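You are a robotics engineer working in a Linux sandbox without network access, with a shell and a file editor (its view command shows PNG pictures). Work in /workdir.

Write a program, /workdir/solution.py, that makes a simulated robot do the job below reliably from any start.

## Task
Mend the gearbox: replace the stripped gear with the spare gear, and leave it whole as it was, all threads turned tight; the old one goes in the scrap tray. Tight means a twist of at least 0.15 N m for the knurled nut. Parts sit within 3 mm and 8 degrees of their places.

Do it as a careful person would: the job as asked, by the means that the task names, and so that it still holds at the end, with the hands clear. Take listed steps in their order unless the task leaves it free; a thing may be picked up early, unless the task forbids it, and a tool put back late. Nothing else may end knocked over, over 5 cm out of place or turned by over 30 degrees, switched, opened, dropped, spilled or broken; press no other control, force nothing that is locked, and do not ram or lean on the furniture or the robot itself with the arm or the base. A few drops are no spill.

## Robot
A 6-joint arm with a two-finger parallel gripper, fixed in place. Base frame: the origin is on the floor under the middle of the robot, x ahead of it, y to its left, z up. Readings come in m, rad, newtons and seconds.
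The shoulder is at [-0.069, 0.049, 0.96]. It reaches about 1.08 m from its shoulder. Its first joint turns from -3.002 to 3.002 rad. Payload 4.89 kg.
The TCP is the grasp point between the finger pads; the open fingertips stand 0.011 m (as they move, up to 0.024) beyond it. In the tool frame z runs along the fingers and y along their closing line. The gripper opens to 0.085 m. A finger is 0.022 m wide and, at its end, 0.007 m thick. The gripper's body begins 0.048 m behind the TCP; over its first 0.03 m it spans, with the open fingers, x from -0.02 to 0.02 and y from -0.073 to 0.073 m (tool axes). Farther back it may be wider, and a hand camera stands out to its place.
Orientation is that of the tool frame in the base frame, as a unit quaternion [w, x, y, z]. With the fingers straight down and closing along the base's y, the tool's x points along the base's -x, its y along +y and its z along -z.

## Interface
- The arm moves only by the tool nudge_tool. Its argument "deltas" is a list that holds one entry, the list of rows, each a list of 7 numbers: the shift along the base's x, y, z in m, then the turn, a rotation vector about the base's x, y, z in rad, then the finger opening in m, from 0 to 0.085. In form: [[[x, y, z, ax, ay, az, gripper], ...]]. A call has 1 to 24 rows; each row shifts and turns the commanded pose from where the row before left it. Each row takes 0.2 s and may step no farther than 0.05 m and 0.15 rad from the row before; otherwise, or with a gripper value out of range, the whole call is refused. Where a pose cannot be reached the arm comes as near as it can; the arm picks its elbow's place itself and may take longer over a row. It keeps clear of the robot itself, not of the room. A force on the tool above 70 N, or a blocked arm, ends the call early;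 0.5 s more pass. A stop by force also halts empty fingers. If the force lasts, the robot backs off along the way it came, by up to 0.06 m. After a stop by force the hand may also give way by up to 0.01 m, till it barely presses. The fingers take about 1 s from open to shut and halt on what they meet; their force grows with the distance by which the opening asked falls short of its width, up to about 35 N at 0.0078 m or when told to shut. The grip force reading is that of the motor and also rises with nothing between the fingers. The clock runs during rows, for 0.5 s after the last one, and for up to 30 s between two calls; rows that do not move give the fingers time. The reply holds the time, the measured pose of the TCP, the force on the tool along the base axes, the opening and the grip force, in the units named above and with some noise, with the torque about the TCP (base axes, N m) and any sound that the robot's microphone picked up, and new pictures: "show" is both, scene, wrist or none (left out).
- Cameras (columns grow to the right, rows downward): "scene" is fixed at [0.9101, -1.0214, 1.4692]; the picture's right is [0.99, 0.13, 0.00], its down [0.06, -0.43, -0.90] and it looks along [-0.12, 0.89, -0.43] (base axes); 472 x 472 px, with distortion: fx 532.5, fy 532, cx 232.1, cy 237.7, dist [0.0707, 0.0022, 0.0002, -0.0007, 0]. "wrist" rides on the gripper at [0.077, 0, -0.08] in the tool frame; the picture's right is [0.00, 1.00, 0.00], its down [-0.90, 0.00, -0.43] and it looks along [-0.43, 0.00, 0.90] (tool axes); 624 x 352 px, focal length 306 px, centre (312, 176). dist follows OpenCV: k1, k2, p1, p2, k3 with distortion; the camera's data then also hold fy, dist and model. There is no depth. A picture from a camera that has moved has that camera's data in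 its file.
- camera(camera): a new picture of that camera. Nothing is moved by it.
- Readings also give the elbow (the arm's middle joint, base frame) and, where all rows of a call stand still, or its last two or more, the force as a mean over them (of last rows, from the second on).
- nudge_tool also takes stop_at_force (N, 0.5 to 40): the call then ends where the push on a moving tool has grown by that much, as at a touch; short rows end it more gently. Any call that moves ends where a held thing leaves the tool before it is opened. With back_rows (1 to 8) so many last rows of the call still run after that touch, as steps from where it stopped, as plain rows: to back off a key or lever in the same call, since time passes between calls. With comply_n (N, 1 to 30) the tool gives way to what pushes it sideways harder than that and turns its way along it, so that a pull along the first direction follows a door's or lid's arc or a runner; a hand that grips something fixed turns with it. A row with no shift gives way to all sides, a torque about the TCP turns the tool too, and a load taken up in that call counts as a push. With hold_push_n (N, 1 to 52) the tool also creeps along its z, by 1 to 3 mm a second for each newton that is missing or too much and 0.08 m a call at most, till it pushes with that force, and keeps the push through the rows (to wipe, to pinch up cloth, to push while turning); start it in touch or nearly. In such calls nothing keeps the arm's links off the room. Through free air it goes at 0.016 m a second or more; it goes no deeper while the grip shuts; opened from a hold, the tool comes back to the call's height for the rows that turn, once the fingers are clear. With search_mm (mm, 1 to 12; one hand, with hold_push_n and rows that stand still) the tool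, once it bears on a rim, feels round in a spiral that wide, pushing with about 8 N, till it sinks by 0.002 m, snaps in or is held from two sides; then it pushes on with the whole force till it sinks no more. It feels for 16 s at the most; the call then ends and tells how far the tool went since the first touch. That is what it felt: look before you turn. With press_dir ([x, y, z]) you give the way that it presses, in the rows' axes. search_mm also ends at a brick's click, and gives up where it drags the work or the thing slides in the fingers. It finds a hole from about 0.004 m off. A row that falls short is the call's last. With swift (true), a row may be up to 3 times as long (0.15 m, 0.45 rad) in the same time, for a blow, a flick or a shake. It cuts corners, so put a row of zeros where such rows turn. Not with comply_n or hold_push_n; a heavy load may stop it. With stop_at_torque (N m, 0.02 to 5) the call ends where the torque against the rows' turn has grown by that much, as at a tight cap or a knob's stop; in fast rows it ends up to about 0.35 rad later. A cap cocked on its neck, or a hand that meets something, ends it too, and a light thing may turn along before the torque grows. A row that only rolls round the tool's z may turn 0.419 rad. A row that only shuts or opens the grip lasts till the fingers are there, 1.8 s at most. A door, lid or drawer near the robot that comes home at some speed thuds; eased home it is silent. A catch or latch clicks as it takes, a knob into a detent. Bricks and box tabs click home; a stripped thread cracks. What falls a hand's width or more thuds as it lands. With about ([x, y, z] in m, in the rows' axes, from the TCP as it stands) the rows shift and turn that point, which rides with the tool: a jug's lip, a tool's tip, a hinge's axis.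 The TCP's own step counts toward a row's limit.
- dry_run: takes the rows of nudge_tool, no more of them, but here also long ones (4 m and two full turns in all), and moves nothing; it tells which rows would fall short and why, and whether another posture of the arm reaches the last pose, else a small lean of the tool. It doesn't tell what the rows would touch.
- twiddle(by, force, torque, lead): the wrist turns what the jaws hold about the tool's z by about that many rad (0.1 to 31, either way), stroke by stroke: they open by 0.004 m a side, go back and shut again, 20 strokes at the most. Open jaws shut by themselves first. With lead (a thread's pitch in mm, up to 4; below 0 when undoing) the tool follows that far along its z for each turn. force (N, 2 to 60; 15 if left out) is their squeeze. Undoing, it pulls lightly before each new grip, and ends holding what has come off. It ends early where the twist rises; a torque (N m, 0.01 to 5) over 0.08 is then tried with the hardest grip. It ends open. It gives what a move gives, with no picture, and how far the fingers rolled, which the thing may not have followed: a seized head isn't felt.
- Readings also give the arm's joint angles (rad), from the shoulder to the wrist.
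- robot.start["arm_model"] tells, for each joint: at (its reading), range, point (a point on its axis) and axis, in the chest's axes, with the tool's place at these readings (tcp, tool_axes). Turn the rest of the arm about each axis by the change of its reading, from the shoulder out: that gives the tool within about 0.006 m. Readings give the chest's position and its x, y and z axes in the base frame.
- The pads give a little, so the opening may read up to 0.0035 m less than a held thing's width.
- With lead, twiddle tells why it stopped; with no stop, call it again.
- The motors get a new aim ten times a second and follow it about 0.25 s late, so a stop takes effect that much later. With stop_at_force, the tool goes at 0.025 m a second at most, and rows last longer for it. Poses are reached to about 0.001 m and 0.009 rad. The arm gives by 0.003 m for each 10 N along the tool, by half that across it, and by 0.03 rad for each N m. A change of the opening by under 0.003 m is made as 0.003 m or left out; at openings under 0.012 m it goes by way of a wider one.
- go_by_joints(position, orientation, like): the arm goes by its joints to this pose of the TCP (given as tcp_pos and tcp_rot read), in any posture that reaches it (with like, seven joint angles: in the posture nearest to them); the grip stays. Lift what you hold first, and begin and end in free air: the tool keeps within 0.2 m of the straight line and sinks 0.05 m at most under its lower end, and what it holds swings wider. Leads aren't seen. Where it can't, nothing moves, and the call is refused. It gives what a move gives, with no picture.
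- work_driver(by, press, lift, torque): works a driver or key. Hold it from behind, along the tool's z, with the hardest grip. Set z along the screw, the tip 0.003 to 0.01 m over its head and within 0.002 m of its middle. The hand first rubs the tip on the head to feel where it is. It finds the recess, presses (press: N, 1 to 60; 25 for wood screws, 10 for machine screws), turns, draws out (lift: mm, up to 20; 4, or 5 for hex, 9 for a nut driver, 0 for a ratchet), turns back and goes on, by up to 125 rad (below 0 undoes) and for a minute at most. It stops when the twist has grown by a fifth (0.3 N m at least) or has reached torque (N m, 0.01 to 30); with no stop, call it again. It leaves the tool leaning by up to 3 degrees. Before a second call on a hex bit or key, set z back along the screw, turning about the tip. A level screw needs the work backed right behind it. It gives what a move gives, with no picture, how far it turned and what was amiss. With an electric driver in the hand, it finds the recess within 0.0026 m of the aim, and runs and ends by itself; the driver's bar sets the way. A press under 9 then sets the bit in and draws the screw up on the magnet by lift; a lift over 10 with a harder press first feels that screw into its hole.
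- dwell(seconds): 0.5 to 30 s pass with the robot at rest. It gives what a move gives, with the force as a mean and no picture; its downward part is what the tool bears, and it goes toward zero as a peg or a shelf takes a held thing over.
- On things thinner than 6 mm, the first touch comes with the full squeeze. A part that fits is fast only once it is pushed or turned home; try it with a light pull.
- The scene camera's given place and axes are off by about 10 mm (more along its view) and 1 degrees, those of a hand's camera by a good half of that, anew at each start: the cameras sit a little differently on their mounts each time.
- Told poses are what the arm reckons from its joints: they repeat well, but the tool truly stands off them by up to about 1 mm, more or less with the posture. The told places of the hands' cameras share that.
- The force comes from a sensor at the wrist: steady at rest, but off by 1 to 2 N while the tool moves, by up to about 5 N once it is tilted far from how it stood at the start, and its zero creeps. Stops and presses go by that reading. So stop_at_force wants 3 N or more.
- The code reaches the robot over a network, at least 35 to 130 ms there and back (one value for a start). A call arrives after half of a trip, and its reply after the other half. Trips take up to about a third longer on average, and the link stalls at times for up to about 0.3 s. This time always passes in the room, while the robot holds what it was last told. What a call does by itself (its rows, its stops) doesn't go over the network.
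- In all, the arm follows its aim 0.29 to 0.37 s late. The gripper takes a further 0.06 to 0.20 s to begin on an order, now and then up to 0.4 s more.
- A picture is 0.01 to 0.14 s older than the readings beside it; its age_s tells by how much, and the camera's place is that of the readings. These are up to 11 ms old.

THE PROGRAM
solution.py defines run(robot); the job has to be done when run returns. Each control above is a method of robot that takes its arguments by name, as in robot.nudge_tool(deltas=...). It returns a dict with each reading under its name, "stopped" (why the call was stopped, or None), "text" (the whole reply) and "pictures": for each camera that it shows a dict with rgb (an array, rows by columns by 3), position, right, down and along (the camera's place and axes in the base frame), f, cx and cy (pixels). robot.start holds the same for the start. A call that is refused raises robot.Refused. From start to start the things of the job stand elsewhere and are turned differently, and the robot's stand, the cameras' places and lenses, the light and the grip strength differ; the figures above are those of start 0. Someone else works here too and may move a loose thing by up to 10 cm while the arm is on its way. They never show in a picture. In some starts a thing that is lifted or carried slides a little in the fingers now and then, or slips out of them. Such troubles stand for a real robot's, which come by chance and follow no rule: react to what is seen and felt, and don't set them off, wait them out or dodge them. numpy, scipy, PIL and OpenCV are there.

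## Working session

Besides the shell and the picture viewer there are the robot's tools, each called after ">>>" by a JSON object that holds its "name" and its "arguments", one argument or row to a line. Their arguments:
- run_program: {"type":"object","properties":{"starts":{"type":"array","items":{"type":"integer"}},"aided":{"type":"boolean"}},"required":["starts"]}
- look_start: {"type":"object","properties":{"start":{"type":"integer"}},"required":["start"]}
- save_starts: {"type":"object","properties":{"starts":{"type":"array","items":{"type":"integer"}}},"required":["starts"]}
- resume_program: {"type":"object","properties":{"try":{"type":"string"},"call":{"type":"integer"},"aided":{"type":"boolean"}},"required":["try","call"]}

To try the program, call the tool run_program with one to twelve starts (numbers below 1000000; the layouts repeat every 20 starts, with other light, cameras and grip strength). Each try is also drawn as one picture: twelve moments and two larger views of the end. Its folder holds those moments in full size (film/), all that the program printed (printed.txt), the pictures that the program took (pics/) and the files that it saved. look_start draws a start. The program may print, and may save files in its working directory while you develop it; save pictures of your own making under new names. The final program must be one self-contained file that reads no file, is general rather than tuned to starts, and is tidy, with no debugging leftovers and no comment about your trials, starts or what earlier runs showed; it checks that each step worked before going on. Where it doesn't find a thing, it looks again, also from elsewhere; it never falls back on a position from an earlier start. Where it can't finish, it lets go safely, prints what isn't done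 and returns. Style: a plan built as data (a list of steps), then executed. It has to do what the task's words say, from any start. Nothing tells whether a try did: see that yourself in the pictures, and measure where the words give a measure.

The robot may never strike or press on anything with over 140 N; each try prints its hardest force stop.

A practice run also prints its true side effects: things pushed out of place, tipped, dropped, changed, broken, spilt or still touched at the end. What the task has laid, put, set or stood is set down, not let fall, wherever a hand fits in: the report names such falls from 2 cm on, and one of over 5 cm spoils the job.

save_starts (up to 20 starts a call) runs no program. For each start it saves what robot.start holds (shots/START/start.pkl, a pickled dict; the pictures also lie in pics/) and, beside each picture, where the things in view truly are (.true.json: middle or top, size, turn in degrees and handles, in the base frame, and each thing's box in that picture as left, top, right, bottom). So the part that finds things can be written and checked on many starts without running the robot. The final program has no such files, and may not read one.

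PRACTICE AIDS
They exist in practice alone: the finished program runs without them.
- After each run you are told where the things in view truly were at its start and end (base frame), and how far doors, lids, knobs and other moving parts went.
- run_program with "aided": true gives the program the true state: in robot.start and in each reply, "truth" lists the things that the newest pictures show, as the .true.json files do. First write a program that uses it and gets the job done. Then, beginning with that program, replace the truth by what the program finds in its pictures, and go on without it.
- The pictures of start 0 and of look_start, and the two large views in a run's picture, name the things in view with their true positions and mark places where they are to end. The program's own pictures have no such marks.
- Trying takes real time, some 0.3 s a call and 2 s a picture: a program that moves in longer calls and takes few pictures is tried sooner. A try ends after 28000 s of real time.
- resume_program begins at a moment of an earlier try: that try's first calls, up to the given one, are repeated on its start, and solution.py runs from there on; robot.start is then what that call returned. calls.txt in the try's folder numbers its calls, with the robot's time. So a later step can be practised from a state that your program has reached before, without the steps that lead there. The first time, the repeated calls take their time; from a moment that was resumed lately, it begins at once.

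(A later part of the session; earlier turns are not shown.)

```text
 t=5.4 p=[0.7246, 0.4143, 0.9303] e=[-0.4, 0.3, 0.3] er=[1, -2, 1] q7=-0.82 F=[0.4, 0.5, 0.2] T=[-0.08, 0.05, 0.01] w=0.0851 gf=0.0
 t=6.8 p=[0.725, 0.4142, 0.8703] e=[0.0, 0.2, 0.3] er=[1, -2, -1] q7=-0.82 F=[0.5, 0.7, 1.2] T=[-0.1, 0.07, 0.01] w=0.0851 gf=0.1
 t=10.0 p=[0.7252, 0.4145, 0.8804] e=[0.2, 0.5, 0.4] er=[1, -4, -4] q7=0.756 F=[0.1, 0.5, 0.0] T=[-0.07, 0.02, -0.02] w=0.0851 gf=0.1
 t=13.2 p=[0.7248, 0.4143, 0.8804] e=[-0.2, 0.3, 0.4] er=[-2, 1, 3] q7=-0.871 F=[-1.7, 0.2, 1.4] T=[-0.1, -0.21, -0.08] w=0.0851 gf=0.0
 t=16.4 p=[0.7248, 0.4145, 0.88] e=[-0.2, 0.5, -0.0] er=[-2, 0, 2] q7=-2.391 F=[0.1, 0.6, 0.1] T=[-0.09, 0.01, -0.01] w=0.0851 gf=0.2
 t=19.6 p=[0.7245, 0.4142, 0.9506] e=[-0.5, 0.2, 0.6] er=[-1, -3, -2] q7=-0.817 F=[-0.2, 0.2, -0.2] T=[-0.05, -0.02, -0.03] w=0.0851 gf=0.0
 t=21.9 p=[0.8286, 0.3186, 0.9414] e=[0.1, -0.7, 0.4] er=[0, 3, 0] q7=-0.169 F=[-0.5, 0.5, 0.7] T=[-0.09, -0.06, -0.01] w=0.0851 gf=0.0
    spare gear [0.847, 0.327, 0.771] -41.0 tilt 0 [0.76, 0.782]
    gearbox [0.725, 0.414, 0.789] -21.0 tilt 0 [0.75, 0.828]
 t=23.6 p=[0.7249, 0.4138, 0.9506] e=[-0.1, -0.2, 0.6] er=[-3, -5, 0] q7=-0.171 F=[0.8, 0.6, 0.4] T=[-0.08, 0.11, 0.0] w=0.0851 gf=0.0
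 t=25.9 p=[0.5559, 0.6064, 0.9036] e=[-0.1, 0.4, -0.4] er=[-1, -2, 0] q7=0.159 F=[0.5, 0.7, 0.7] T=[-0.11, 0.08, 0.0] w=0.0851 gf=0.0
    spare gear [0.847, 0.327, 0.771] -41.0 tilt 0 [0.76, 0.782]
    gearbox [0.725, 0.414, 0.789] -21.0 tilt 0 [0.75, 0.828]
    scrap tray [0.556, 0.606, 0.762] -27.0 tilt 0 [0.75, 0.774]

start 25: the program ran to its end; ended at 25 s after 23 calls; force stops 0; side effects: none; picture: runs/008_start25/film.png
truly, at the start (base frame, m): gearbox middle [0.658, 0.554, 0.789], turned -67.0 degrees; black gear middle [0.647, 0.579, 0.798], turned -67.0 degrees; metal gear middle [0.668, 0.529, 0.798], turned -67.0 degrees; spare gear middle [0.841, 0.5, 0.771], turned -26.0 degrees; gearbox bridge middle [0.658, 0.554, 0.815], turned -67.0 degrees; knurled nut middle [0.632, 0.615, 0.826], turned -67.0 degrees; knurled nut middle [0.683, 0.493, 0.826], turned -67.0 degrees; stripped gear middle [0.658, 0.554, 0.799], turned -67.0 degrees; scrap top [0.583, 0.78, 0.754], turned -47.0 degrees
truly, at the end (base frame, m): gearbox middle [0.658, 0.554, 0.789], turned -67.0 degrees; black gear middle [0.647, 0.579, 0.798], turned -67.0 degrees; metal gear middle [0.668, 0.529, 0.798], turned -67.0 degrees; spare gear middle [0.841, 0.5, 0.771], turned -26.0 degrees; gearbox bridge middle [0.658, 0.554, 0.815], turned -67.0 degrees; knurled nut middle [0.632, 0.615, 0.826], turned -67.0 degrees; knurled nut middle [0.683, 0.493, 0.826], turned -67.0 degrees; stripped gear middle [0.658, 0.554, 0.799], turned -67.0 degrees; scrap top [0.583, 0.78, 0.754], turned -47.0 degrees; scrap tray middle [0.583, 0.78, 0.762], turned -47.0 degrees; pin header offcut middle [0.698, 0.754, 0.751], turned -65.0 degrees; solder reel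 middle [0.7, 0.806, 0.761], turned -45.0 degrees; yellow wire offcut middle [0.618, 0.884, 0.751]; red wire offcut middle [0.59, 0.904, 0.751]; lamp circuit board middle [0.774, 0.746, 0.761], turned -54.0 degrees; soldering iron cord middle [0.664, 0.975, 0.757]
truly, parts that move: brass wool slides from 0 (shut) to 12 (open) mm: -0 at the start, -0 to -0 on the way, -0 at the end
': [0.788, 0.809]}, {'name': 'spare gear', 'centre': [0.841, 0.5, 0.771], 'size': [0.039, 0.039, 0.022], 'yaw': -26.0, 'tilt': 0, 'foot_top_z': [0.76, 0.782]}, {'name': 'gearbox bridge', 'centre': [0.658, 0.554, 0.815], 'size': [0.152, 0.026, 0.008], 'yaw': -67.0, 'tilt': 0, 'foot_top_z': [0.811, 0.819]}, {'name': 'knurled nut', 'centre': [0.632, 0.615, 0.826], 'size': [0.024, 0.024, 0.015], 'yaw': -67.0, 'tilt': 0, 'foot_top_z': [0.819, 0.834]}, {'name': 'knurled nut', 'centre': [0.683, 0.493, 0.826], 'size': [0.024, 0.024, 0.015], 'yaw': -67.0, 'tilt': 0, 'foot_top_z': [0.819, 0.834]}, {'name': 'stripped gear', 'centre': [0.658, 0.554, 0.799], 'size': [0.039, 0.039, 0.022], 'yaw': -67.0, 'tilt': 0, 'foot_top_z': [0.788, 0.81]}, {'name': 'scrap', 'top': [0.583, 0.78, 0.754], 'size': [0.094, 0.094], 'yaw': -47.0}], 'pictures': {}}
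 t=4.0 p=[0.6588, 0.5533, 1.0601] e=[0.8, -0.7, 0.1] er=[3, -1, 2] q7=-0.169 F=[-0.1, 0.1, 1.0] T=[-0.02, -0.02, -0.03] w=0.0851 gf=0.1
 t=5.4 p=[0.658, 0.5533, 0.9306] e=[0.0, -0.7, 0.6] er=[-1, -4, -1] q7=0.18 F=[0.3, 0.1, 0.5] T=[-0.02, 0.08, -0.01] w=0.0851 gf=0.0
 t=6.7 p=[0.6583, 0.5533, 0.8698] e=[0.3, -0.7, -0.2] er=[1, -4, 1] q7=0.18 F=[-0.1, 0.2, 0.5] T=[-0.04, 0.02, -0.01] w=0.0851 gf=0.1
 t=9.8 p=[0.6585, 0.5535, 0.8803] e=[0.5, -0.5, 0.3] er=[-4, -2, 2] q7=1.751 F=[-0.3, 0.0, 0.0] T=[-0.01, -0.04, -0.05] w=0.0851 gf=0.0
 t=12.9 p=[0.6583, 0.554, 0.8803] e=[0.3, 0.0, 0.3] er=[2, -3, -4] q7=0.195 F=[-0.4, 0.6, 1.0] T=[-0.12, 0.02, -0.06] w=0.0851 gf=0.1
 t=16.0 p=[0.6586, 0.5536, 0.8803] e=[0.6, -0.4, 0.3] er=[4, 2, 0] q7=-1.391 F=[0.1, -0.1, 0.2] T=[0.0, 0.03, -0.02] w=0.0851 gf=0.1
 t=19.1 p=[0.659, 0.5534, 0.9503] e=[1.0, -0.6, 0.3] er=[1, -4, 1] q7=0.178 F=[-0.2, 0.6, -0.3] T=[-0.1, 0.0, -0.03] w=0.0851 gf=0.0
 t=20.7 p=[0.8248, 0.4888, 0.9416] e=[0.6, -0.4, 0.6] er=[3, -2, -2] q7=-0.152 F=[-0.3, 0.8, 0.6] T=[-0.15, 0.0, -0.03] w=0.0851 gf=0.0
    spare gear [0.841, 0.5, 0.771] -26.0 tilt 0 [0.76, 0.782]
    gearbox [0.658, 0.554, 0.789] -67.0 tilt 0 [0.75, 0.828]
 t=22.6 p=[0.6583, 0.5532, 0.9515] e=[0.3, -0.8, 1.5] er=[1, -2, -6] q7=-0.159 F=[0.0, 0.2, 0.5] T=[-0.04, 0.01, -0.01] w=0.0851 gf=0.0
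 t=25.3 p=[0.5596, 0.7428, 0.9054] e=[1.1, -0.7, 1.4] er=[1, -2, -6] q7=0.089 F=[-0.2, 0.4, 0.5] T=[-0.05, -0.03, -0.03] w=0.0851 gf=0.1
    spare gear [0.841, 0.5, 0.771] -26.0 tilt 0 [0.76, 0.782]
    gearbox [0.658, 0.554, 0.789] -67.0 tilt 0 [0.75, 0.828]
    scrap tray [0.583, 0.78, 0.762] -47.0 tilt 0 [0.75, 0.774]

start 26: the program ran to its end; ended at 28 s after 23 calls; force stops 0; side effects: none; picture: runs/008_start26/film.png
truly, at the start (base frame, m): gearbox middle [0.685, 0.327, 0.789], turned -90.0 degrees; black gear middle [0.685, 0.354, 0.798], turned -90.0 degrees; metal gear middle [0.684, 0.3, 0.798], turned -90.0 degrees; spare gear middle [0.865, 0.285, 0.771], turned -53.0 degrees; gearbox bridge middle [0.685, 0.327, 0.815], turned -90.0 degrees; knurled nut middle [0.685, 0.393, 0.826], turned -90.0 degrees; knurled nut middle [0.684, 0.261, 0.826], turned -90.0 degrees; stripped gear middle [0.685, 0.327, 0.799], turned -90.0 degrees
truly, at the end (base frame, m): gearbox middle [0.685, 0.327, 0.789], turned -90.0 degrees; black gear middle [0.685, 0.354, 0.798], turned -90.0 degrees; metal gear middle [0.684, 0.3, 0.798], turned -90.0 degrees; gearbox bridge middle [0.685, 0.327, 0.815], turned -90.0 degrees; knurled nut middle [0.685, 0.393, 0.826], turned -90.0 degrees; knurled nut middle [0.684, 0.261, 0.826], turned -90.0 degrees; stripped gear middle [0.685, 0.327, 0.799], turned -90.0 degrees; scrap top [0.473, 0.568, 0.754], turned -25.0 degrees; scrap tray middle [0.473, 0.568, 0.762], turned -25.0 degrees; red wire offcut middle [0.59, 0.692, 0.751]; yellow wire offcut middle [0.618, 0.672, 0.751]; board brush middle [0.467, 0.801, 0.755], turned -37.0 degrees; solder reel middle [0.7, 0.594, 0.761],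 turned -45.0 degrees; pin header offcut middle [0.698, 0.542, 0.751], turned -65.0 degrees; soldering iron cord middle [0.664, 0.763, 0.757]; lamp circuit board middle [0.774, 0.534, 0.761], turned -54.0 degrees
truly, parts that move: brass wool slides from 0 (shut) to 12 (open) mm: -0 at the start, -0 to -0 on the way, -0 at the end
], 'yaw': -90.0, 'tilt': 0, 'foot_top_z': [0.819, 0.834]}, {'name': 'stripped gear', 'centre': [0.685, 0.327, 0.799], 'size': [0.039, 0.039, 0.022], 'yaw': -90.0, 'tilt': 0, 'foot_top_z': [0.788, 0.81]}, {'name': 'scrap', 'top': [0.473, 0.568, 0.754], 'size': [0.094, 0.094], 'yaw': -25.0}, {'name': 'spares block', 'centre': [0.865, 0.285, 0.761], 'size': [0.06, 0.06, 0.022], 'yaw': -53.0, 'tilt': 0, 'foot_top_z': [0.75, 0.772]}, {'name': 'pliers', 'centre': [0.877, 0.407, 0.758], 'size': [0.173, 0.04, 0.016], 'yaw': -28.0, 'tilt': 1, 'foot_top_z': [0.748, 0.767], 'handles': [[0.845, 0.433, 0.757]]}, {'name': 'lamp circuit board', 'centre': [0.774, 0.534, 0.761], 'size': [0.09, 0.06, 0.022], 'yaw': -54.0, 'tilt': 0, 'foot_top_z': [0.75, 0.772]}, {'name': 'solder reel', 'centre': [0.7, 0.594, 0.761], 'size': [0.052, 0.052, 0.022], 'yaw': -45.0, 'tilt': 0, 'foot_top_z': [0.75, 0.772]}], 'pictures': {}}
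 t=4.8 p=[0.6849, 0.3273, 1.06] e=[-0.1, 0.3, 0.0] er=[2, 0, -3] q7=-0.188 F=[0.2, -0.2, 0.9] T=[0.02, 0.01, 0.02] w=0.0853 gf=0.0
 t=6.7 p=[0.6843, 0.3269, 0.9307] e=[-0.7, -0.1, 0.7] er=[6, 0, 4] q7=0.284 F=[0.5, -0.2, 0.7] T=[0.04, 0.07, 0.02] w=0.0853 gf=0.1
 t=8.3 p=[0.6846, 0.3269, 0.8703] e=[-0.4, -0.1, 0.3] er=[6, 0, 6] q7=0.284 F=[0.2, -0.4, 0.2] T=[0.06, 0.03, 0.02] w=0.0853 gf=0.0
 t=11.6 p=[0.6845, 0.327, 0.8803] e=[-0.5, 0.0, 0.3] er=[0, -3, 3] q7=1.861 F=[0.2, 0.2, -0.2] T=[-0.03, 0.02, 0.01] w=0.0853 gf=0.0
 t=15.0 p=[0.6844, 0.3274, 0.8803] e=[-0.6, 0.4, 0.3] er=[-4, -1, -1] q7=0.309 F=[-0.2, -1.1, -0.7] T=[0.16, -0.08, 0.07] w=0.0853 gf=0.0
 t=18.3 p=[0.6845, 0.3272, 0.8802] e=[-0.5, 0.2, 0.2] er=[1, -1, -6] q7=-1.274 F=[0.6, -0.2, -0.6] T=[0.06, 0.08, 0.0] w=0.0853 gf=0.2
 t=21.7 p=[0.6846, 0.3274, 0.9505] e=[-0.4, 0.4, 0.5] er=[2, -4, -4] q7=0.297 F=[0.7, -0.3, -0.7] T=[0.04, 0.09, 0.03] w=0.0853 gf=0.1
 t=23.6 p=[0.8459, 0.2785, 0.9416] e=[-0.2, 0.2, 0.6] er=[-2, 1, 0] q7=-0.168 F=[-0.7, -0.6, -0.5] T=[0.1, -0.11, 0.02] w=0.0853 gf=0.4
    spare gear [0.865, 0.285, 0.771] -53.0 tilt 0 [0.76, 0.782]
    gearbox [0.685, 0.327, 0.789] -90.0 tilt 0 [0.75, 0.828]
 t=25.6 p=[0.6849, 0.3275, 0.9514] e=[-0.1, 0.5, 1.4] er=[1, -6, 1] q7=-0.19 F=[1.0, 0.4, 0.2] T=[-0.05, 0.13, 0.02] w=0.0853 gf=0.1
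 t=28.3 p=[0.4722, 0.5685, 0.9058] e=[-0.8, 0.5, 1.8] er=[1, -4, 1] q7=0.271 F=[0.5, -0.6, -0.4] T=[0.1, 0.1, 0.01] w=0.0853 gf=0.1
    gearbox [0.685, 0.327, 0.789] -90.0 tilt 0 [0.75, 0.828]
    scrap tray [0.473, 0.568, 0.762] -25.0 tilt 0 [0.75, 0.774]

start 27: the program ran to its end; ended at 26 s after 23 calls; force stops 0; side effects: none; picture: runs/008_start27/film.png
truly, at the start (base frame, m): gearbox middle [0.667, 0.338, 0.789], turned -57.0 degrees; black gear middle [0.653, 0.36, 0.798], turned -57.0 degrees; metal gear middle [0.682, 0.315, 0.798], turned -57.0 degrees; spare gear middle [0.857, 0.248, 0.771], turned -34.0 degrees; gearbox bridge middle [0.667, 0.338, 0.815], turned -57.0 degrees; knurled nut middle [0.632, 0.393, 0.826], turned -57.0 degrees; knurled nut middle [0.703, 0.282, 0.826], turned -57.0 degrees; stripped gear middle [0.667, 0.338, 0.799], turned -57.0 degrees; scrap top [0.557, 0.59, 0.754], turned -73.0 degrees
truly, at the end (base frame, m): gearbox middle [0.667, 0.338, 0.789], turned -57.0 degrees; black gear middle [0.653, 0.36, 0.798], turned -57.0 degrees; metal gear middle [0.682, 0.315, 0.798], turned -57.0 degrees; spare gear middle [0.857, 0.248, 0.771], turned -34.0 degrees; gearbox bridge middle [0.667, 0.338, 0.815], turned -57.0 degrees; knurled nut middle [0.632, 0.393, 0.826], turned -57.0 degrees; knurled nut middle [0.703, 0.282, 0.826], turned -57.0 degrees; stripped gear middle [0.667, 0.338, 0.799], turned -57.0 degrees; scrap top [0.557, 0.59, 0.754], turned -73.0 degrees; scrap tray middle [0.557, 0.59, 0.762], turned -73.0 degrees; red wire offcut middle [0.625, 0.657, 0.751]; yellow wire offcut middle [0.654, 0.636, 0.751]; board brush middle [0.503, 0.766, 0.755], turned -37.0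 degrees; solder reel middle [0.735, 0.559, 0.761], turned -45.0 degrees; soldering iron cord middle [0.7, 0.728, 0.757]; pin header offcut middle [0.733, 0.506, 0.751], turned -65.0 degrees
truly, parts that move: brass wool slides from 0 (shut) to 12 (open) mm: -0 at the start, -0 to -0 on the way, -0 at the end
'name': 'scrap', 'top': [0.557, 0.59, 0.754], 'size': [0.094, 0.094], 'yaw': -73.0}, {'name': 'spares block', 'centre': [0.857, 0.248, 0.761], 'size': [0.06, 0.06, 0.022], 'yaw': -34.0, 'tilt': 0, 'foot_top_z': [0.75, 0.772]}, {'name': 'lamp circuit board', 'centre': [0.81, 0.499, 0.761], 'size': [0.09, 0.06, 0.022], 'yaw': -54.0, 'tilt': 0, 'foot_top_z': [0.75, 0.772]}, {'name': 'solder reel', 'centre': [0.735, 0.559, 0.761], 'size': [0.052, 0.052, 0.022], 'yaw': -45.0, 'tilt': 0, 'foot_top_z': [0.75, 0.772]}, {'name': 'pliers', 'centre': [0.913, 0.371, 0.758], 'size': [0.173, 0.04, 0.016], 'yaw': -28.0, 'tilt': 1, 'foot_top_z': [0.748, 0.767], 'handles': [[0.881, 0.397, 0.757]]}, {'name': 'scrap tray', 'centre': [0.557, 0.59, 0.762], 'size': [0.1, 0.1, 0.024], 'yaw': -73.0, 'tilt': 0, 'foot_top_z': [0.75, 0.774]}], 'pictures': {}}
 t=3.6 p=[0.667, 0.3384, 1.0599] e=[0.0, 0.4, -0.1] er=[3, -3, 1] q7=-0.195 F=[0.2, -0.3, 0.3] T=[0.03, 0.01, -0.02] w=0.0853 gf=0.0
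 t=5.2 p=[0.6673, 0.3378, 0.9301] e=[0.3, -0.2, 0.1] er=[-3, 3, -4] q7=-0.258 F=[0.2, -0.6, 0.2] T=[0.09, 0.02, 0.0] w=0.0853 gf=0.1
 t=6.7 p=[0.6672, 0.3379, 0.8695] e=[0.2, -0.1, -0.5] er=[-3, 3, -4] q7=-0.258 F=[1.0, -0.4, 0.8] T=[0.06, 0.14, 0.0] w=0.0853 gf=0.0
 t=9.9 p=[0.6667, 0.3379, 0.8797] e=[-0.3, -0.1, -0.3] er=[-2, 5, -2] q7=1.311 F=[0.9, -0.4, 0.5] T=[0.06, 0.12, -0.01] w=0.0853 gf=0.1
 t=13.1 p=[0.6668, 0.3377, 0.8801] e=[-0.2, -0.3, 0.1] er=[-4, 2, 0] q7=-0.279 F=[0.5, 0.3, 0.6] T=[-0.05, 0.12, 0.02] w=0.0853 gf=0.1
 t=16.3 p=[0.6667, 0.3381, 0.8794] e=[-0.3, 0.1, -0.6] er=[0, 0, -2] q7=-1.831 F=[0.7, 0.1, 0.2] T=[-0.02, 0.08, 0.0] w=0.0853 gf=0.0
 t=19.5 p=[0.667, 0.3379, 0.9505] e=[0.0, -0.1, 0.5] er=[0, 0, 0] q7=-0.262 F=[0.5, -0.4, 0.0] T=[0.06, 0.08, -0.02] w=0.0853 gf=0.1
 t=21.5 p=[0.8386, 0.2417, 0.9414] e=[0.7, -0.4, 0.4] er=[-2, -2, 2] q7=-0.173 F=[0.9, 0.5, 0.8] T=[-0.1, 0.14, 0.0] w=0.0853 gf=0.0
    spare gear [0.857, 0.248, 0.771] -34.0 tilt 0 [0.76, 0.782]
    gearbox [0.667, 0.338, 0.789] -57.0 tilt 0 [0.75, 0.828]
 t=23.6 p=[0.6665, 0.338, 0.9505] e=[-0.5, -0.0, 0.5] er=[-3, -3, 1] q7=-0.194 F=[1.0, -0.4, 0.7] T=[0.08, 0.14, -0.01] w=0.0853 gf=0.1
 t=26.0 p=[0.5572, 0.5902, 0.9037] e=[0.2, 0.2, -0.3] er=[-6, -2, 1] q7=0.188 F=[0.8, -0.6, 0.9] T=[0.08, 0.11, -0.01] w=0.0853 gf=0.0
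    spare gear [0.857, 0.248, 0.771] -34.0 tilt 0 [0.76, 0.782]
    gearbox [0.667, 0.338, 0.789] -57.0 tilt 0 [0.75, 0.828]
    scrap tray [0.557, 0.59, 0.762] -73.0 tilt 0 [0.75, 0.774]

start 28: the program ran to its end; ended at 28 s after 23 calls; force stops 0; side effects: none; picture: runs/008_start28/film.png
truly, at the start (base frame, m): gearbox middle [0.699, 0.351, 0.789], turned -30.0 degrees; black gear middle [0.676, 0.364, 0.798], turned -30.0 degrees; metal gear middle [0.723, 0.338, 0.798], turned -30.0 degrees; spare gear middle [0.898, 0.27, 0.771], turned -6.0 degrees; gearbox bridge middle [0.699, 0.351, 0.815], turned -30.0 degrees; knurled nut middle [0.642, 0.384, 0.826], turned -30.0 degrees; knurled nut middle [0.756, 0.318, 0.826], turned -30.0 degrees; stripped gear middle [0.699, 0.351, 0.799], turned -30.0 degrees
truly, at the end (base frame, m): gearbox middle [0.699, 0.351, 0.789], turned -30.0 degrees; black gear middle [0.676, 0.364, 0.798], turned -30.0 degrees; metal gear middle [0.723, 0.338, 0.798], turned -30.0 degrees; spare gear middle [0.898, 0.27, 0.771], turned -6.0 degrees; gearbox bridge middle [0.699, 0.351, 0.815], turned -30.0 degrees; knurled nut middle [0.642, 0.384, 0.826], turned -30.0 degrees; knurled nut middle [0.756, 0.318, 0.826], turned -30.0 degrees; stripped gear middle [0.699, 0.351, 0.799], turned -30.0 degrees; scrap top [0.528, 0.56, 0.754], turned -47.0 degrees; scrap tray middle [0.528, 0.56, 0.762], turned -47.0 degrees; red wire offcut middle [0.661, 0.692, 0.751]; yellow wire offcut middle [0.689, 0.672, 0.751]; board brush middle [0.538, 0.801, 0.755], turned -37.0 degrees; solder reel middle [0.771, 0.594, 0.761], turned -45.0 degrees; soldering iron cord middle [0.735, 0.763, 0.757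]; lamp circuit board middle [0.845, 0.534, 0.761], turned -54.0 degrees
truly, parts that move: brass wool slides from 0 (shut) to 12 (open) mm: -0 at the start, -0 to -0 on the way, -0 at the end
 [0.811, 0.819]}, {'name': 'knurled nut', 'centre': [0.642, 0.384, 0.826], 'size': [0.024, 0.024, 0.015], 'yaw': -30.0, 'tilt': 0, 'foot_top_z': [0.819, 0.834]}, {'name': 'knurled nut', 'centre': [0.756, 0.318, 0.826], 'size': [0.024, 0.024, 0.015], 'yaw': -30.0, 'tilt': 0, 'foot_top_z': [0.819, 0.834]}, {'name': 'stripped gear', 'centre': [0.699, 0.351, 0.799], 'size': [0.039, 0.039, 0.022], 'yaw': -30.0, 'tilt': 0, 'foot_top_z': [0.788, 0.81]}, {'name': 'scrap', 'top': [0.528, 0.56, 0.754], 'size': [0.094, 0.094], 'yaw': -47.0}, {'name': 'scrap tray', 'centre': [0.528, 0.56, 0.762], 'size': [0.1, 0.1, 0.024], 'yaw': -47.0, 'tilt': 0, 'foot_top_z': [0.75, 0.774]}, {'name': 'spares block', 'centre': [0.898, 0.27, 0.761], 'size': [0.06, 0.06, 0.022], 'yaw': -6.0, 'tilt': 0, 'foot_top_z': [0.75, 0.772]}], 'pictures': {}}
 t=4.0 p=[0.6986, 0.3506, 1.0593] e=[-0.4, -0.4, -0.7] er=[1, 2, 1] q7=-0.187 F=[-0.4, -0.6, 0.4] T=[0.09, -0.06, 0.01] w=0.0851 gf=0.0
 t=6.0 p=[0.6981, 0.3509, 0.9297] e=[-0.9, -0.1, -0.3] er=[0, 4, 2] q7=-0.731 F=[-0.6, -0.2, 0.8] T=[0.03, -0.1, 0.01] w=0.0851 gf=0.0
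 t=7.5 p=[0.699, 0.3509, 0.8697] e=[0.0, -0.1, -0.3] er=[0, 4, 0] q7=-0.73 F=[-0.4, -0.4, 0.4] T=[0.06, -0.07, 0.0] w=0.0851 gf=0.1
 t=10.9 p=[0.6991, 0.3512, 0.8798] e=[0.1, 0.2, -0.2] er=[-1, -2, -2] q7=0.843 F=[-0.1, 0.0, -0.5] T=[0.0, -0.03, -0.02] w=0.0851 gf=0.2
 t=14.2 p=[0.6986, 0.351, 0.8793] e=[-0.4, 0.0, -0.7] er=[2, -2, -1] q7=-0.778 F=[-0.9, 0.5, -0.9] T=[-0.01, -0.16, -0.02] w=0.0851 gf=0.1
 t=17.6 p=[0.6987, 0.3514, 0.8801] e=[-0.3, 0.4, 0.1] er=[-3, 5, 0] q7=-2.299 F=[-0.5, 0.2, -0.1] T=[-0.01, -0.09, -0.01] w=0.0851 gf=0.0
 t=20.9 p=[0.6989, 0.3515, 0.9501] e=[-0.1, 0.5, 0.1] er=[2, 1, -2] q7=-0.728 F=[-0.8, -0.2, -0.1] T=[0.05, -0.14, -0.02] w=0.0851 gf=0.1
 t=23.3 p=[0.879, 0.2637, 0.9407] e=[0.0, -0.2, -0.3] er=[2, 2, 1] q7=-0.164 F=[-1.4, 0.1, 0.1] T=[0.0, -0.19, -0.02] w=0.0851 gf=0.0
    spare gear [0.898, 0.27, 0.771] -6.0 tilt 0 [0.76, 0.782]
    gearbox [0.699, 0.351, 0.789] -30.0 tilt 0 [0.75, 0.828]
 t=25.4 p=[0.6985, 0.3513, 0.9502] e=[-0.5, 0.3, 0.2] er=[-1, -4, 1] q7=-0.183 F=[-0.2, -0.6, 0.2] T=[0.11, -0.03, 0.0] w=0.0851 gf=0.0
 t=28.0 p=[0.5277, 0.5606, 0.9042] e=[-0.3, 0.6, 0.2] er=[4, 1, -1] q7=0.188 F=[-0.5, -0.7, 0.3] T=[0.08, -0.08, 0.01] w=0.0851 gf=0.1
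    spare gear [0.898, 0.27, 0.771] -6.0 tilt 0 [0.76, 0.782]
    gearbox [0.699, 0.351, 0.789] -30.0 tilt 0 [0.75, 0.828]
    scrap tray [0.528, 0.56, 0.762] -47.0 tilt 0 [0.75, 0.774]

start 29: the program ran to its end; ended at 27 s after 23 calls; force stops 0; side effects: none; picture: runs/008_start29/film.png
truly, at the start (base frame, m): gearbox middle [0.728, 0.388, 0.789], turned -16.0 degrees; metal gear middle [0.754, 0.381, 0.798], turned -16.0 degrees; spare gear middle [0.863, 0.276, 0.771], turned -51.0 degrees; gearbox bridge middle [0.728, 0.388, 0.815], turned -16.0 degrees; knurled nut middle [0.665, 0.406, 0.826], turned -16.0 degrees; knurled nut middle [0.792, 0.37, 0.826], turned -16.0 degrees; stripped gear middle [0.728, 0.388, 0.799], turned -16.0 degrees; scrap top [0.618, 0.578, 0.754], turned -7.0 degrees
truly, at the end (base frame, m): gearbox middle [0.728, 0.388, 0.789], turned -16.0 degrees; black gear middle [0.702, 0.396, 0.798], turned -16.0 degrees; metal gear middle [0.754, 0.381, 0.798], turned -16.0 degrees; spare gear middle [0.863, 0.276, 0.771], turned -51.0 degrees; gearbox bridge middle [0.728, 0.388, 0.815], turned -16.0 degrees; knurled nut middle [0.665, 0.406, 0.826], turned -16.0 degrees; knurled nut middle [0.792, 0.37, 0.826], turned -16.0 degrees; stripped gear middle [0.728, 0.388, 0.799], turned -16.0 degrees; scrap top [0.618, 0.578, 0.754], turned -7.0 degrees; scrap tray middle [0.618, 0.578, 0.762], turned -7.0 degrees; yellow wire offcut middle [0.689, 0.672, 0.751]; red wire offcut middle [0.66, 0.692, 0.751]; solder reel middle [0.771, 0.594, 0.761], turned -45.0 degrees; soldering iron cord middle [0.735, 0.763, 0.757]; board brush middle [0.538, 0.801, 0.755], turned -37.0 degrees; lamp circuit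 board middle [0.845, 0.534, 0.761], turned -54.0 degrees
truly, parts that move: brass wool slides from 0 (shut) to 12 (open) mm: -0 at the start, -0 to -0 on the way, -0 at the end
op_z': [0.811, 0.819]}, {'name': 'knurled nut', 'centre': [0.665, 0.406, 0.826], 'size': [0.024, 0.024, 0.015], 'yaw': -16.0, 'tilt': 0, 'foot_top_z': [0.819, 0.834]}, {'name': 'knurled nut', 'centre': [0.792, 0.37, 0.826], 'size': [0.024, 0.024, 0.015], 'yaw': -16.0, 'tilt': 0, 'foot_top_z': [0.819, 0.834]}, {'name': 'stripped gear', 'centre': [0.728, 0.388, 0.799], 'size': [0.039, 0.039, 0.022], 'yaw': -16.0, 'tilt': 0, 'foot_top_z': [0.788, 0.81]}, {'name': 'scrap', 'top': [0.618, 0.578, 0.754], 'size': [0.094, 0.094], 'yaw': -7.0}, {'name': 'spares block', 'centre': [0.863, 0.276, 0.761], 'size': [0.06, 0.06, 0.022], 'yaw': -51.0, 'tilt': 0, 'foot_top_z': [0.75, 0.772]}, {'name': 'scrap tray', 'centre': [0.618, 0.578, 0.762], 'size': [0.1, 0.1, 0.024], 'yaw': -7.0, 'tilt': 0, 'foot_top_z': [0.75, 0.774]}], 'pictures': {}}
 t=4.9 p=[0.7271, 0.3886, 1.0602] e=[-0.9, 0.6, 0.2] er=[4, -1, -6] q7=-0.169 F=[0.5, 0.3, 1.1] T=[-0.05, 0.07, 0.0] w=0.0851 gf=0.1
 t=7.1 p=[0.7275, 0.3876, 0.9304] e=[-0.5, -0.4, 0.4] er=[0, 3, 0] q7=-0.941 F=[-0.4, -0.1, 0.4] T=[0.03, -0.05, -0.01] w=0.0851 gf=0.0
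 t=8.4 p=[0.7274, 0.3878, 0.8708] e=[-0.6, -0.2, 0.8] er=[-1, 2, 0] q7=-0.939 F=[0.8, -0.3, 0.7] T=[0.05, 0.1, 0.0] w=0.0851 gf=0.1
 t=11.6 p=[0.727, 0.388, 0.8806] e=[-1.0, 0.0, 0.6] er=[-2, 0, -2] q7=0.634 F=[0.3, 0.1, -0.1] T=[-0.01, 0.05, -0.02] w=0.0851 gf=0.1
 t=14.8 p=[0.7273, 0.3877, 0.8802] e=[-0.7, -0.3, 0.2] er=[-1, -2, -2] q7=-0.997 F=[-0.8, 0.9, 1.0] T=[-0.15, -0.13, -0.06] w=0.0851 gf=0.1
 t=17.9 p=[0.7277, 0.3883, 0.8809] e=[-0.3, 0.3, 0.9] er=[0, -2, 0] q7=-2.51 F=[0.2, 0.1, -0.2] T=[0.01, 0.02, 0.0] w=0.0851 gf=0.1
 t=21.1 p=[0.7273, 0.3881, 0.9513] e=[-0.7, 0.1, 1.3] er=[0, -3, -2] q7=-0.937 F=[0.8, 0.7, -1.2] T=[-0.09, 0.1, -0.03] w=0.0851 gf=0.2
 t=23.5 p=[0.8438, 0.269, 0.9416] e=[-0.3, -0.5, 0.6] er=[-2, -3, -1] q7=-0.166 F=[-0.3, 0.4, 0.2] T=[-0.07, -0.05, -0.01] w=0.0851 gf=0.0
    spare gear [0.863, 0.276, 0.771] -51.0 tilt 0 [0.76, 0.782]
    gearbox [0.728, 0.388, 0.789] -16.0 tilt 0 [0.75, 0.828]
 t=25.4 p=[0.7277, 0.3884, 0.9506] e=[-0.3, 0.4, 0.6] er=[4, -1, -2] q7=-0.173 F=[0.4, -0.3, 0.9] T=[0.06, 0.03, 0.0] w=0.0851 gf=0.1
 t=27.4 p=[0.6178, 0.5783, 0.905] e=[-0.2, 0.3, 1.0] er=[1, -2, -4] q7=0.113 F=[0.7, -0.4, -0.3] T=[0.07, 0.09, 0.0] w=0.0851 gf=0.0
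    spare gear [0.863, 0.276, 0.771] -51.0 tilt 0 [0.76, 0.782]
    gearbox [0.728, 0.388, 0.789] -16.0 tilt 0 [0.75, 0.828]
    scrap tray [0.618, 0.578, 0.762] -7.0 tilt 0 [0.75, 0.774]

start 31: the program ran to its end; ended at 27 s after 23 calls; force stops 0; side effects: none; picture: runs/008_start31/film.png
truly, at the start (base frame, m): gearbox middle [0.756, 0.496, 0.789], turned -45.0 degrees; black gear middle [0.737, 0.515, 0.798], turned -45.0 degrees; metal gear middle [0.775, 0.476, 0.798], turned -45.0 degrees; spare gear middle [0.955, 0.412, 0.771], turned -28.0 degrees; gearbox bridge middle [0.756, 0.496, 0.815], turned -45.0 degrees; knurled nut middle [0.71, 0.543, 0.826], turned -45.0 degrees; knurled nut middle [0.803, 0.449, 0.826], turned -45.0 degrees; stripped gear middle [0.756, 0.496, 0.799], turned -45.0 degrees; scrap top [0.604, 0.679, 0.754], turned -44.0 degrees
truly, at the end (base frame, m): gearbox middle [0.756, 0.496, 0.789], turned -45.0 degrees; black gear middle [0.737, 0.515, 0.798], turned -45.0 degrees; metal gear middle [0.775, 0.476, 0.798], turned -45.0 degrees; spare gear middle [0.955, 0.412, 0.771], turned -28.0 degrees; gearbox bridge middle [0.756, 0.496, 0.815], turned -45.0 degrees; knurled nut middle [0.71, 0.543, 0.826], turned -45.0 degrees; knurled nut middle [0.803, 0.449, 0.826], turned -45.0 degrees; stripped gear middle [0.756, 0.496, 0.799], turned -45.0 degrees; scrap top [0.604, 0.679, 0.754], turned -44.0 degrees; scrap tray middle [0.604, 0.679, 0.762], turned -44.0 degrees; red wire offcut middle [0.731, 0.833, 0.751]; yellow wire offcut middle [0.76, 0.813, 0.751]; solder reel middle [0.841, 0.735, 0.761], turned -45.0 degrees; board brush middle [0.609, 0.942, 0.755], turned -37.0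 degrees; soldering iron cord middle [0.806, 0.904, 0.757]; lamp circuit board middle [0.916, 0.675, 0.761], turned -54.0 degrees
truly, parts that move: brass wool slides from 0 (shut) to 12 (open) mm: -0 at the start, -0 to -0 on the way, -0 at the end
]}, {'name': 'spare gear', 'centre': [0.955, 0.412, 0.771], 'size': [0.039, 0.039, 0.022], 'yaw': -28.0, 'tilt': 0, 'foot_top_z': [0.76, 0.782]}, {'name': 'gearbox bridge', 'centre': [0.756, 0.496, 0.815], 'size': [0.152, 0.026, 0.008], 'yaw': -45.0, 'tilt': 0, 'foot_top_z': [0.811, 0.819]}, {'name': 'knurled nut', 'centre': [0.71, 0.543, 0.826], 'size': [0.024, 0.024, 0.015], 'yaw': -45.0, 'tilt': 0, 'foot_top_z': [0.819, 0.834]}, {'name': 'knurled nut', 'centre': [0.803, 0.449, 0.826], 'size': [0.024, 0.024, 0.015], 'yaw': -45.0, 'tilt': 0, 'foot_top_z': [0.819, 0.834]}, {'name': 'stripped gear', 'centre': [0.756, 0.496, 0.799], 'size': [0.039, 0.039, 0.022], 'yaw': -45.0, 'tilt': 0, 'foot_top_z': [0.788, 0.81]}, {'name': 'scrap', 'top': [0.604, 0.679, 0.754], 'size': [0.094, 0.094], 'yaw': -44.0}], 'pictures': {}}
 t=4.1 p=[0.7456, 0.4888, 1.0604] e=[-0.6, -0.2, 0.4] er=[-2, -1, 1] q7=-0.159 F=[-0.3, -0.5, 0.3] T=[0.09, -0.05, 0.01] w=0.0851 gf=0.0
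 t=5.7 p=[0.7556, 0.4957, 0.9298] e=[-0.4, -0.3, -0.2] er=[3, -3, 3] q7=-0.326 F=[-0.3, -0.2, 0.6] T=[0.05, -0.04, 0.01] w=0.0851 gf=0.0
 t=7.1 p=[0.7561, 0.4956, 0.8703] e=[0.1, -0.4, 0.3] er=[3, -3, 0] q7=-0.325 F=[0.0, -0.8, 0.7] T=[0.13, 0.0, 0.01] w=0.0851 gf=0.0
 t=10.4 p=[0.756, 0.4956, 0.8806] e=[0.0, -0.4, 0.6] er=[-3, -3, 4] q7=1.244 F=[-0.2, -0.3, -0.4] T=[0.05, -0.02, -0.01] w=0.0851 gf=0.1
 t=13.6 p=[0.7563, 0.496, 0.8803] e=[0.3, 0.0, 0.3] er=[-3, -3, -4] q7=-0.335 F=[0.4, -0.7, -0.1] T=[0.13, 0.03, 0.02] w=0.0851 gf=0.1
 t=16.9 p=[0.7559, 0.4959, 0.8803] e=[-0.1, -0.1, 0.3] er=[3, -3, 0] q7=-1.894 F=[-0.5, -0.7, 0.3] T=[0.11, -0.08, 0.01] w=0.0851 gf=0.1
 t=20.1 p=[0.756, 0.4959, 0.9502] e=[0.0, -0.1, 0.2] er=[1, -2, -4] q7=-0.321 F=[0.2, -0.2, -0.2] T=[0.04, 0.04, 0.01] w=0.0851 gf=0.0
 t=22.1 p=[0.9002, 0.3858, 0.9416] e=[-0.3, -1.1, 0.6] er=[3, -1, -5] q7=-0.147 F=[0.1, 0.3, -0.1] T=[-0.03, 0.01, -0.01] w=0.0851 gf=0.0
    spare gear [0.955, 0.412, 0.771] -28.0 tilt 0 [0.76, 0.782]
    gearbox [0.756, 0.496, 0.789] -45.0 tilt 0 [0.75, 0.828]
 t=24.1 p=[0.7557, 0.4959, 0.9511] e=[-0.3, -0.1, 1.1] er=[-2, -1, 1] q7=-0.157 F=[0.1, -0.6, 0.0] T=[0.09, 0.01, -0.01] w=0.0851 gf=0.0
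 t=26.5 p=[0.6041, 0.679, 0.904] e=[0.1, 0.0, 0.0] er=[-2, -1, 1] q7=0.122 F=[0.0, -0.5, 0.1] T=[0.08, -0.01, 0.01] w=0.0851 gf=0.1
    spare gear [0.955, 0.412, 0.771] -28.0 tilt 0 [0.76, 0.782]
    gearbox [0.756, 0.496, 0.789] -45.0 tilt 0 [0.75, 0.828]
    scrap tray [0.604, 0.679, 0.762] -44.0 tilt 0 [0.75, 0.774]

start 33: the program ran to its end; ended at 24 s after 23 calls; force stops 0; side effects: none; picture: runs/008_start33/film.png
truly, at the start (base frame, m): gearbox middle [0.623, 0.37, 0.789], turned -36.0 degrees; black gear middle [0.601, 0.386, 0.798], turned -36.0 degrees; metal gear middle [0.644, 0.354, 0.798], turned -36.0 degrees; spare gear middle [0.77, 0.299, 0.771], turned -76.0 degrees; gearbox bridge middle [0.623, 0.37, 0.815], turned -36.0 degrees; knurled nut middle [0.569, 0.409, 0.826], turned -36.0 degrees; knurled nut middle [0.676, 0.331, 0.826], turned -36.0 degrees; stripped gear middle [0.623, 0.37, 0.799], turned -36.0 degrees; scrap top [0.496, 0.574, 0.754], turned -37.0 degrees; spares block middle [0.77, 0.299, 0.761], turned -76.0 degrees
truly, at the end (base frame, m): gearbox middle [0.623, 0.37, 0.789], turned -36.0 degrees; black gear middle [0.601, 0.386, 0.798], turned -36.0 degrees; metal gear middle [0.644, 0.354, 0.798], turned -36.0 degrees; spare gear middle [0.77, 0.299, 0.771], turned -76.0 degrees; gearbox bridge middle [0.623, 0.37, 0.815], turned -36.0 degrees; knurled nut middle [0.569, 0.409, 0.826], turned -36.0 degrees; knurled nut middle [0.676, 0.331, 0.826], turned -36.0 degrees; stripped gear middle [0.623, 0.37, 0.799], turned -36.0 degrees; scrap top [0.496, 0.574, 0.754], turned -37.0 degrees; scrap tray middle [0.496, 0.574, 0.762], turned -37.0 degrees; yellow wire offcut middle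 [0.583, 0.707, 0.751]; red wire offcut middle [0.555, 0.727, 0.751]; pin header offcut middle [0.663, 0.577, 0.751], turned -65.0 degrees; solder reel middle [0.665, 0.629, 0.761], turned -45.0 degrees; lamp circuit board middle [0.739, 0.569, 0.761], turned -54.0 degrees; board brush middle [0.432, 0.836, 0.755], turned -37.0 degrees
truly, parts that move: brass wool slides from 0 (shut) to 12 (open) mm: -0 at the start, -0 to -0 on the way, -0 at the end
 {'name': 'scrap', 'top': [0.496, 0.574, 0.754], 'size': [0.094, 0.094], 'yaw': -37.0}, {'name': 'spares block', 'centre': [0.77, 0.299, 0.761], 'size': [0.06, 0.06, 0.022], 'yaw': -76.0, 'tilt': 0, 'foot_top_z': [0.75, 0.772]}, {'name': 'pliers', 'centre': [0.842, 0.442, 0.758], 'size': [0.173, 0.04, 0.016], 'yaw': -28.0, 'tilt': 1, 'foot_top_z': [0.748, 0.767], 'handles': [[0.81, 0.468, 0.757]]}, {'name': 'lamp circuit board', 'centre': [0.739, 0.569, 0.761], 'size': [0.09, 0.06, 0.022], 'yaw': -54.0, 'tilt': 0, 'foot_top_z': [0.75, 0.772]}, {'name': 'scrap tray', 'centre': [0.496, 0.574, 0.762], 'size': [0.1, 0.1, 0.024], 'yaw': -37.0, 'tilt': 0, 'foot_top_z': [0.75, 0.774]}, {'name': 'solder reel', 'centre': [0.665, 0.629, 0.761], 'size': [0.052, 0.052, 0.022], 'yaw': -45.0, 'tilt': 0, 'foot_top_z': [0.75, 0.772]}], 'pictures': {}}
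 t=3.0 p=[0.6228, 0.3699, 1.0599] e=[-0.2, -0.1, -0.1] er=[2, -1, -1] q7=-0.201 F=[-0.9, 0.6, 0.5] T=[-0.1, -0.14, 0.01] w=0.0852 gf=0.1
 t=4.6 p=[0.623, 0.3703, 0.9303] e=[0.0, 0.3, 0.3] er=[-5, -3, 0] q7=-0.559 F=[0.0, 0.3, 0.4] T=[-0.05, -0.01, 0.01] w=0.0852 gf=0.0
 t=5.9 p=[0.6229, 0.3704, 0.87] e=[-0.1, 0.4, 0.0] er=[-5, -3, 0] q7=-0.559 F=[-0.4, 0.8, 0.4] T=[-0.12, -0.05, 0.01] w=0.0852 gf=0.0
 t=9.0 p=[0.6226, 0.3707, 0.8805] e=[-0.4, 0.7, 0.5] er=[0, 0, 2] q7=1.009 F=[0.4, -0.1, 0.8] T=[0.0, 0.06, -0.01] w=0.0852 gf=0.0
 t=12.2 p=[0.6228, 0.3703, 0.8806] e=[-0.2, 0.3, 0.6] er=[-1, 2, 2] q7=-0.604 F=[1.0, -1.3, 0.3] T=[0.16, 0.14, 0.04] w=0.0852 gf=0.2
 t=15.3 p=[0.6227, 0.3697, 0.8803] e=[-0.3, -0.3, 0.3] er=[2, -1, -2] q7=-2.129 F=[-0.1, -0.2, 0.5] T=[0.02, -0.02, 0.0] w=0.0852 gf=0.1
 t=18.4 p=[0.6227, 0.37, 0.9501] e=[-0.3, 0.0, 0.1] er=[0, -4, -4] q7=-0.555 F=[0.1, 0.1, 0.2] T=[-0.03, 0.03, -0.01] w=0.0852 gf=0.1
 t=20.2 p=[0.7513, 0.2913, 0.941] e=[-0.3, 0.1, -0.0] er=[0, 1, -1] q7=-0.187 F=[0.0, 0.1, 0.9] T=[-0.05, 0.03, 0.0] w=0.0852 gf=0.1
    spare gear [0.77, 0.299, 0.771] -76.0 tilt 0 [0.76, 0.782]
    gearbox [0.623, 0.37, 0.789] -36.0 tilt 0 [0.75, 0.828]
 t=21.9 p=[0.6226, 0.3701, 0.95] e=[-0.4, 0.1, 0.0] er=[-3, 3, -1] q7=-0.197 F=[0.6, 0.3, 0.7] T=[-0.05, 0.08, 0.01] w=0.0852 gf=0.1
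 t=24.0 p=[0.4952, 0.5741, 0.9033] e=[-0.8, 0.1, -0.7] er=[-4, 1, -1] q7=0.157 F=[-0.2, -0.3, 0.8] T=[0.05, -0.03, 0.0] w=0.0852 gf=0.1
    spare gear [0.77, 0.299, 0.771] -76.0 tilt 0 [0.76, 0.782]
    gearbox [0.623, 0.37, 0.789] -36.0 tilt 0 [0.75, 0.828]
    scrap tray [0.496, 0.574, 0.762] -37.0 tilt 0 [0.75, 0.774]

start 35: the program ran to its end; ended at 26 s after 23 calls; force stops 0; side effects: none; picture: runs/008_start35/film.png
truly, at the start (base frame, m): gearbox middle [0.726, 0.577, 0.789], turned -26.0 degrees; metal gear middle [0.75, 0.565, 0.798], turned -26.0 degrees; spare gear middle [0.882, 0.423, 0.771], turned -68.0 degrees; gearbox bridge middle [0.726, 0.577, 0.815], turned -26.0 degrees; stripped gear middle [0.726, 0.577, 0.799], turned -26.0 degrees; scrap top [0.568, 0.705, 0.754], turned -29.0 degrees
truly, at the end (base frame, m): gearbox middle [0.726, 0.577, 0.789], turned -26.0 degrees; black gear middle [0.702, 0.589, 0.798], turned -26.0 degrees; metal gear middle [0.75, 0.565, 0.798], turned -26.0 degrees; spare gear middle [0.882, 0.423, 0.771], turned -68.0 degrees; gearbox bridge middle [0.726, 0.577, 0.815], turned -26.0 degrees; knurled nut middle [0.667, 0.606, 0.826], turned -26.0 degrees; stripped gear middle [0.726, 0.577, 0.799], turned -26.0 degrees; scrap top [0.568, 0.705, 0.754], turned -29.0 degrees; scrap tray middle [0.568, 0.705, 0.762], turned -29.0 degrees; red wire offcut middle [0.661, 0.833, 0.751]; yellow wire offcut middle [0.689, 0.813, 0.751]; solder reel middle [0.771, 0.735, 0.761], turned -45.0 degrees; board brush middle [0.538, 0.942, 0.755], turned -37.0 degrees; soldering iron cord middle [0.735, 0.904, 0.757]; lamp circuit board middle [0.845, 0.675, 0.761], turned -54.0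 degrees; brass tip cleaner middle [0.898, 0.771, 0.765], turned -45.0 degrees
truly, parts that move: brass wool slides from 0 (shut) to 12 (open) mm: -0 at the start, -0 to -0 on the way, -0 at the end
.782]}, {'name': 'gearbox bridge', 'centre': [0.726, 0.577, 0.815], 'size': [0.152, 0.026, 0.008], 'yaw': -26.0, 'tilt': 0, 'foot_top_z': [0.811, 0.819]}, {'name': 'knurled nut', 'centre': [0.667, 0.606, 0.826], 'size': [0.024, 0.024, 0.015], 'yaw': -26.0, 'tilt': 0, 'foot_top_z': [0.819, 0.834]}, {'name': 'knurled nut', 'centre': [0.785, 0.548, 0.826], 'size': [0.024, 0.024, 0.015], 'yaw': -26.0, 'tilt': 0, 'foot_top_z': [0.819, 0.834]}, {'name': 'stripped gear', 'centre': [0.726, 0.577, 0.799], 'size': [0.039, 0.039, 0.022], 'yaw': -26.0, 'tilt': 0, 'foot_top_z': [0.788, 0.81]}, {'name': 'scrap', 'top': [0.568, 0.705, 0.754], 'size': [0.094, 0.094], 'yaw': -29.0}, {'name': 'scrap tray', 'centre': [0.568, 0.705, 0.762], 'size': [0.1, 0.1, 0.024], 'yaw': -29.0, 'tilt': 0, 'foot_top_z': [0.75, 0.774]}], 'pictures': {}}
 t=4.5 p=[0.6955, 0.5506, 1.0592] e=[-0.3, -0.2, -0.8] er=[2, 1, 1] q7=-0.162 F=[-0.1, 0.1, 0.4] T=[-0.02, -0.01, 0.01] w=0.0851 gf=0.0
 t=6.3 p=[0.7259, 0.5764, 0.9297] e=[-0.1, -0.6, -0.3] er=[-3, 1, 0] q7=-0.555 F=[0.1, 0.1, 0.3] T=[-0.02, 0.02, 0.0] w=0.0851 gf=0.0
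 t=7.7 p=[0.7258, 0.5763, 0.8695] e=[-0.2, -0.7, -0.5] er=[-1, 2, -2] q7=-0.555 F=[-0.1, 0.2, -0.1] T=[-0.04, -0.01, 0.02] w=0.0851 gf=0.0
 t=10.8 p=[0.7263, 0.5766, 0.8796] e=[0.3, -0.4, -0.4] er=[0, -2, -2] q7=1.016 F=[0.3, -0.1, -0.3] T=[0.01, 0.03, 0.0] w=0.0851 gf=0.1
 t=13.9 p=[0.7263, 0.5764, 0.88] e=[0.3, -0.6, 0.0] er=[-1, 1, 2] q7=-0.585 F=[-0.4, 0.3, -0.3] T=[-0.01, -0.08, -0.02] w=0.0851 gf=0.1
 t=17.1 p=[0.7267, 0.5769, 0.8799] e=[0.7, -0.1, -0.1] er=[3, 5, -2] q7=-2.126 F=[-0.2, 0.1, -0.1] T=[-0.03, -0.03, 0.0] w=0.0851 gf=0.0
 t=20.2 p=[0.7263, 0.5762, 0.9501] e=[0.3, -0.8, 0.1] er=[1, 3, -4] q7=-0.553 F=[0.0, 0.3, 0.2] T=[-0.04, 0.01, 0.0] w=0.0851 gf=0.2
 t=22.3 p=[0.8643, 0.4135, 0.9406] e=[0.1, -0.3, -0.4] er=[-1, 1, -4] q7=-0.148 F=[-0.4, 0.1, 0.0] T=[-0.02, -0.07, 0.0] w=0.0851 gf=0.0
    spare gear [0.882, 0.423, 0.771] -68.0 tilt 0 [0.76, 0.782]
    gearbox [0.726, 0.577, 0.789] -26.0 tilt 0 [0.75, 0.828]
 t=24.3 p=[0.7258, 0.5768, 0.95] e=[-0.2, -0.2, 0.0] er=[1, -4, 1] q7=-0.155 F=[0.1, -0.3, 0.0] T=[0.05, 0.01, 0.01] w=0.0851 gf=0.0
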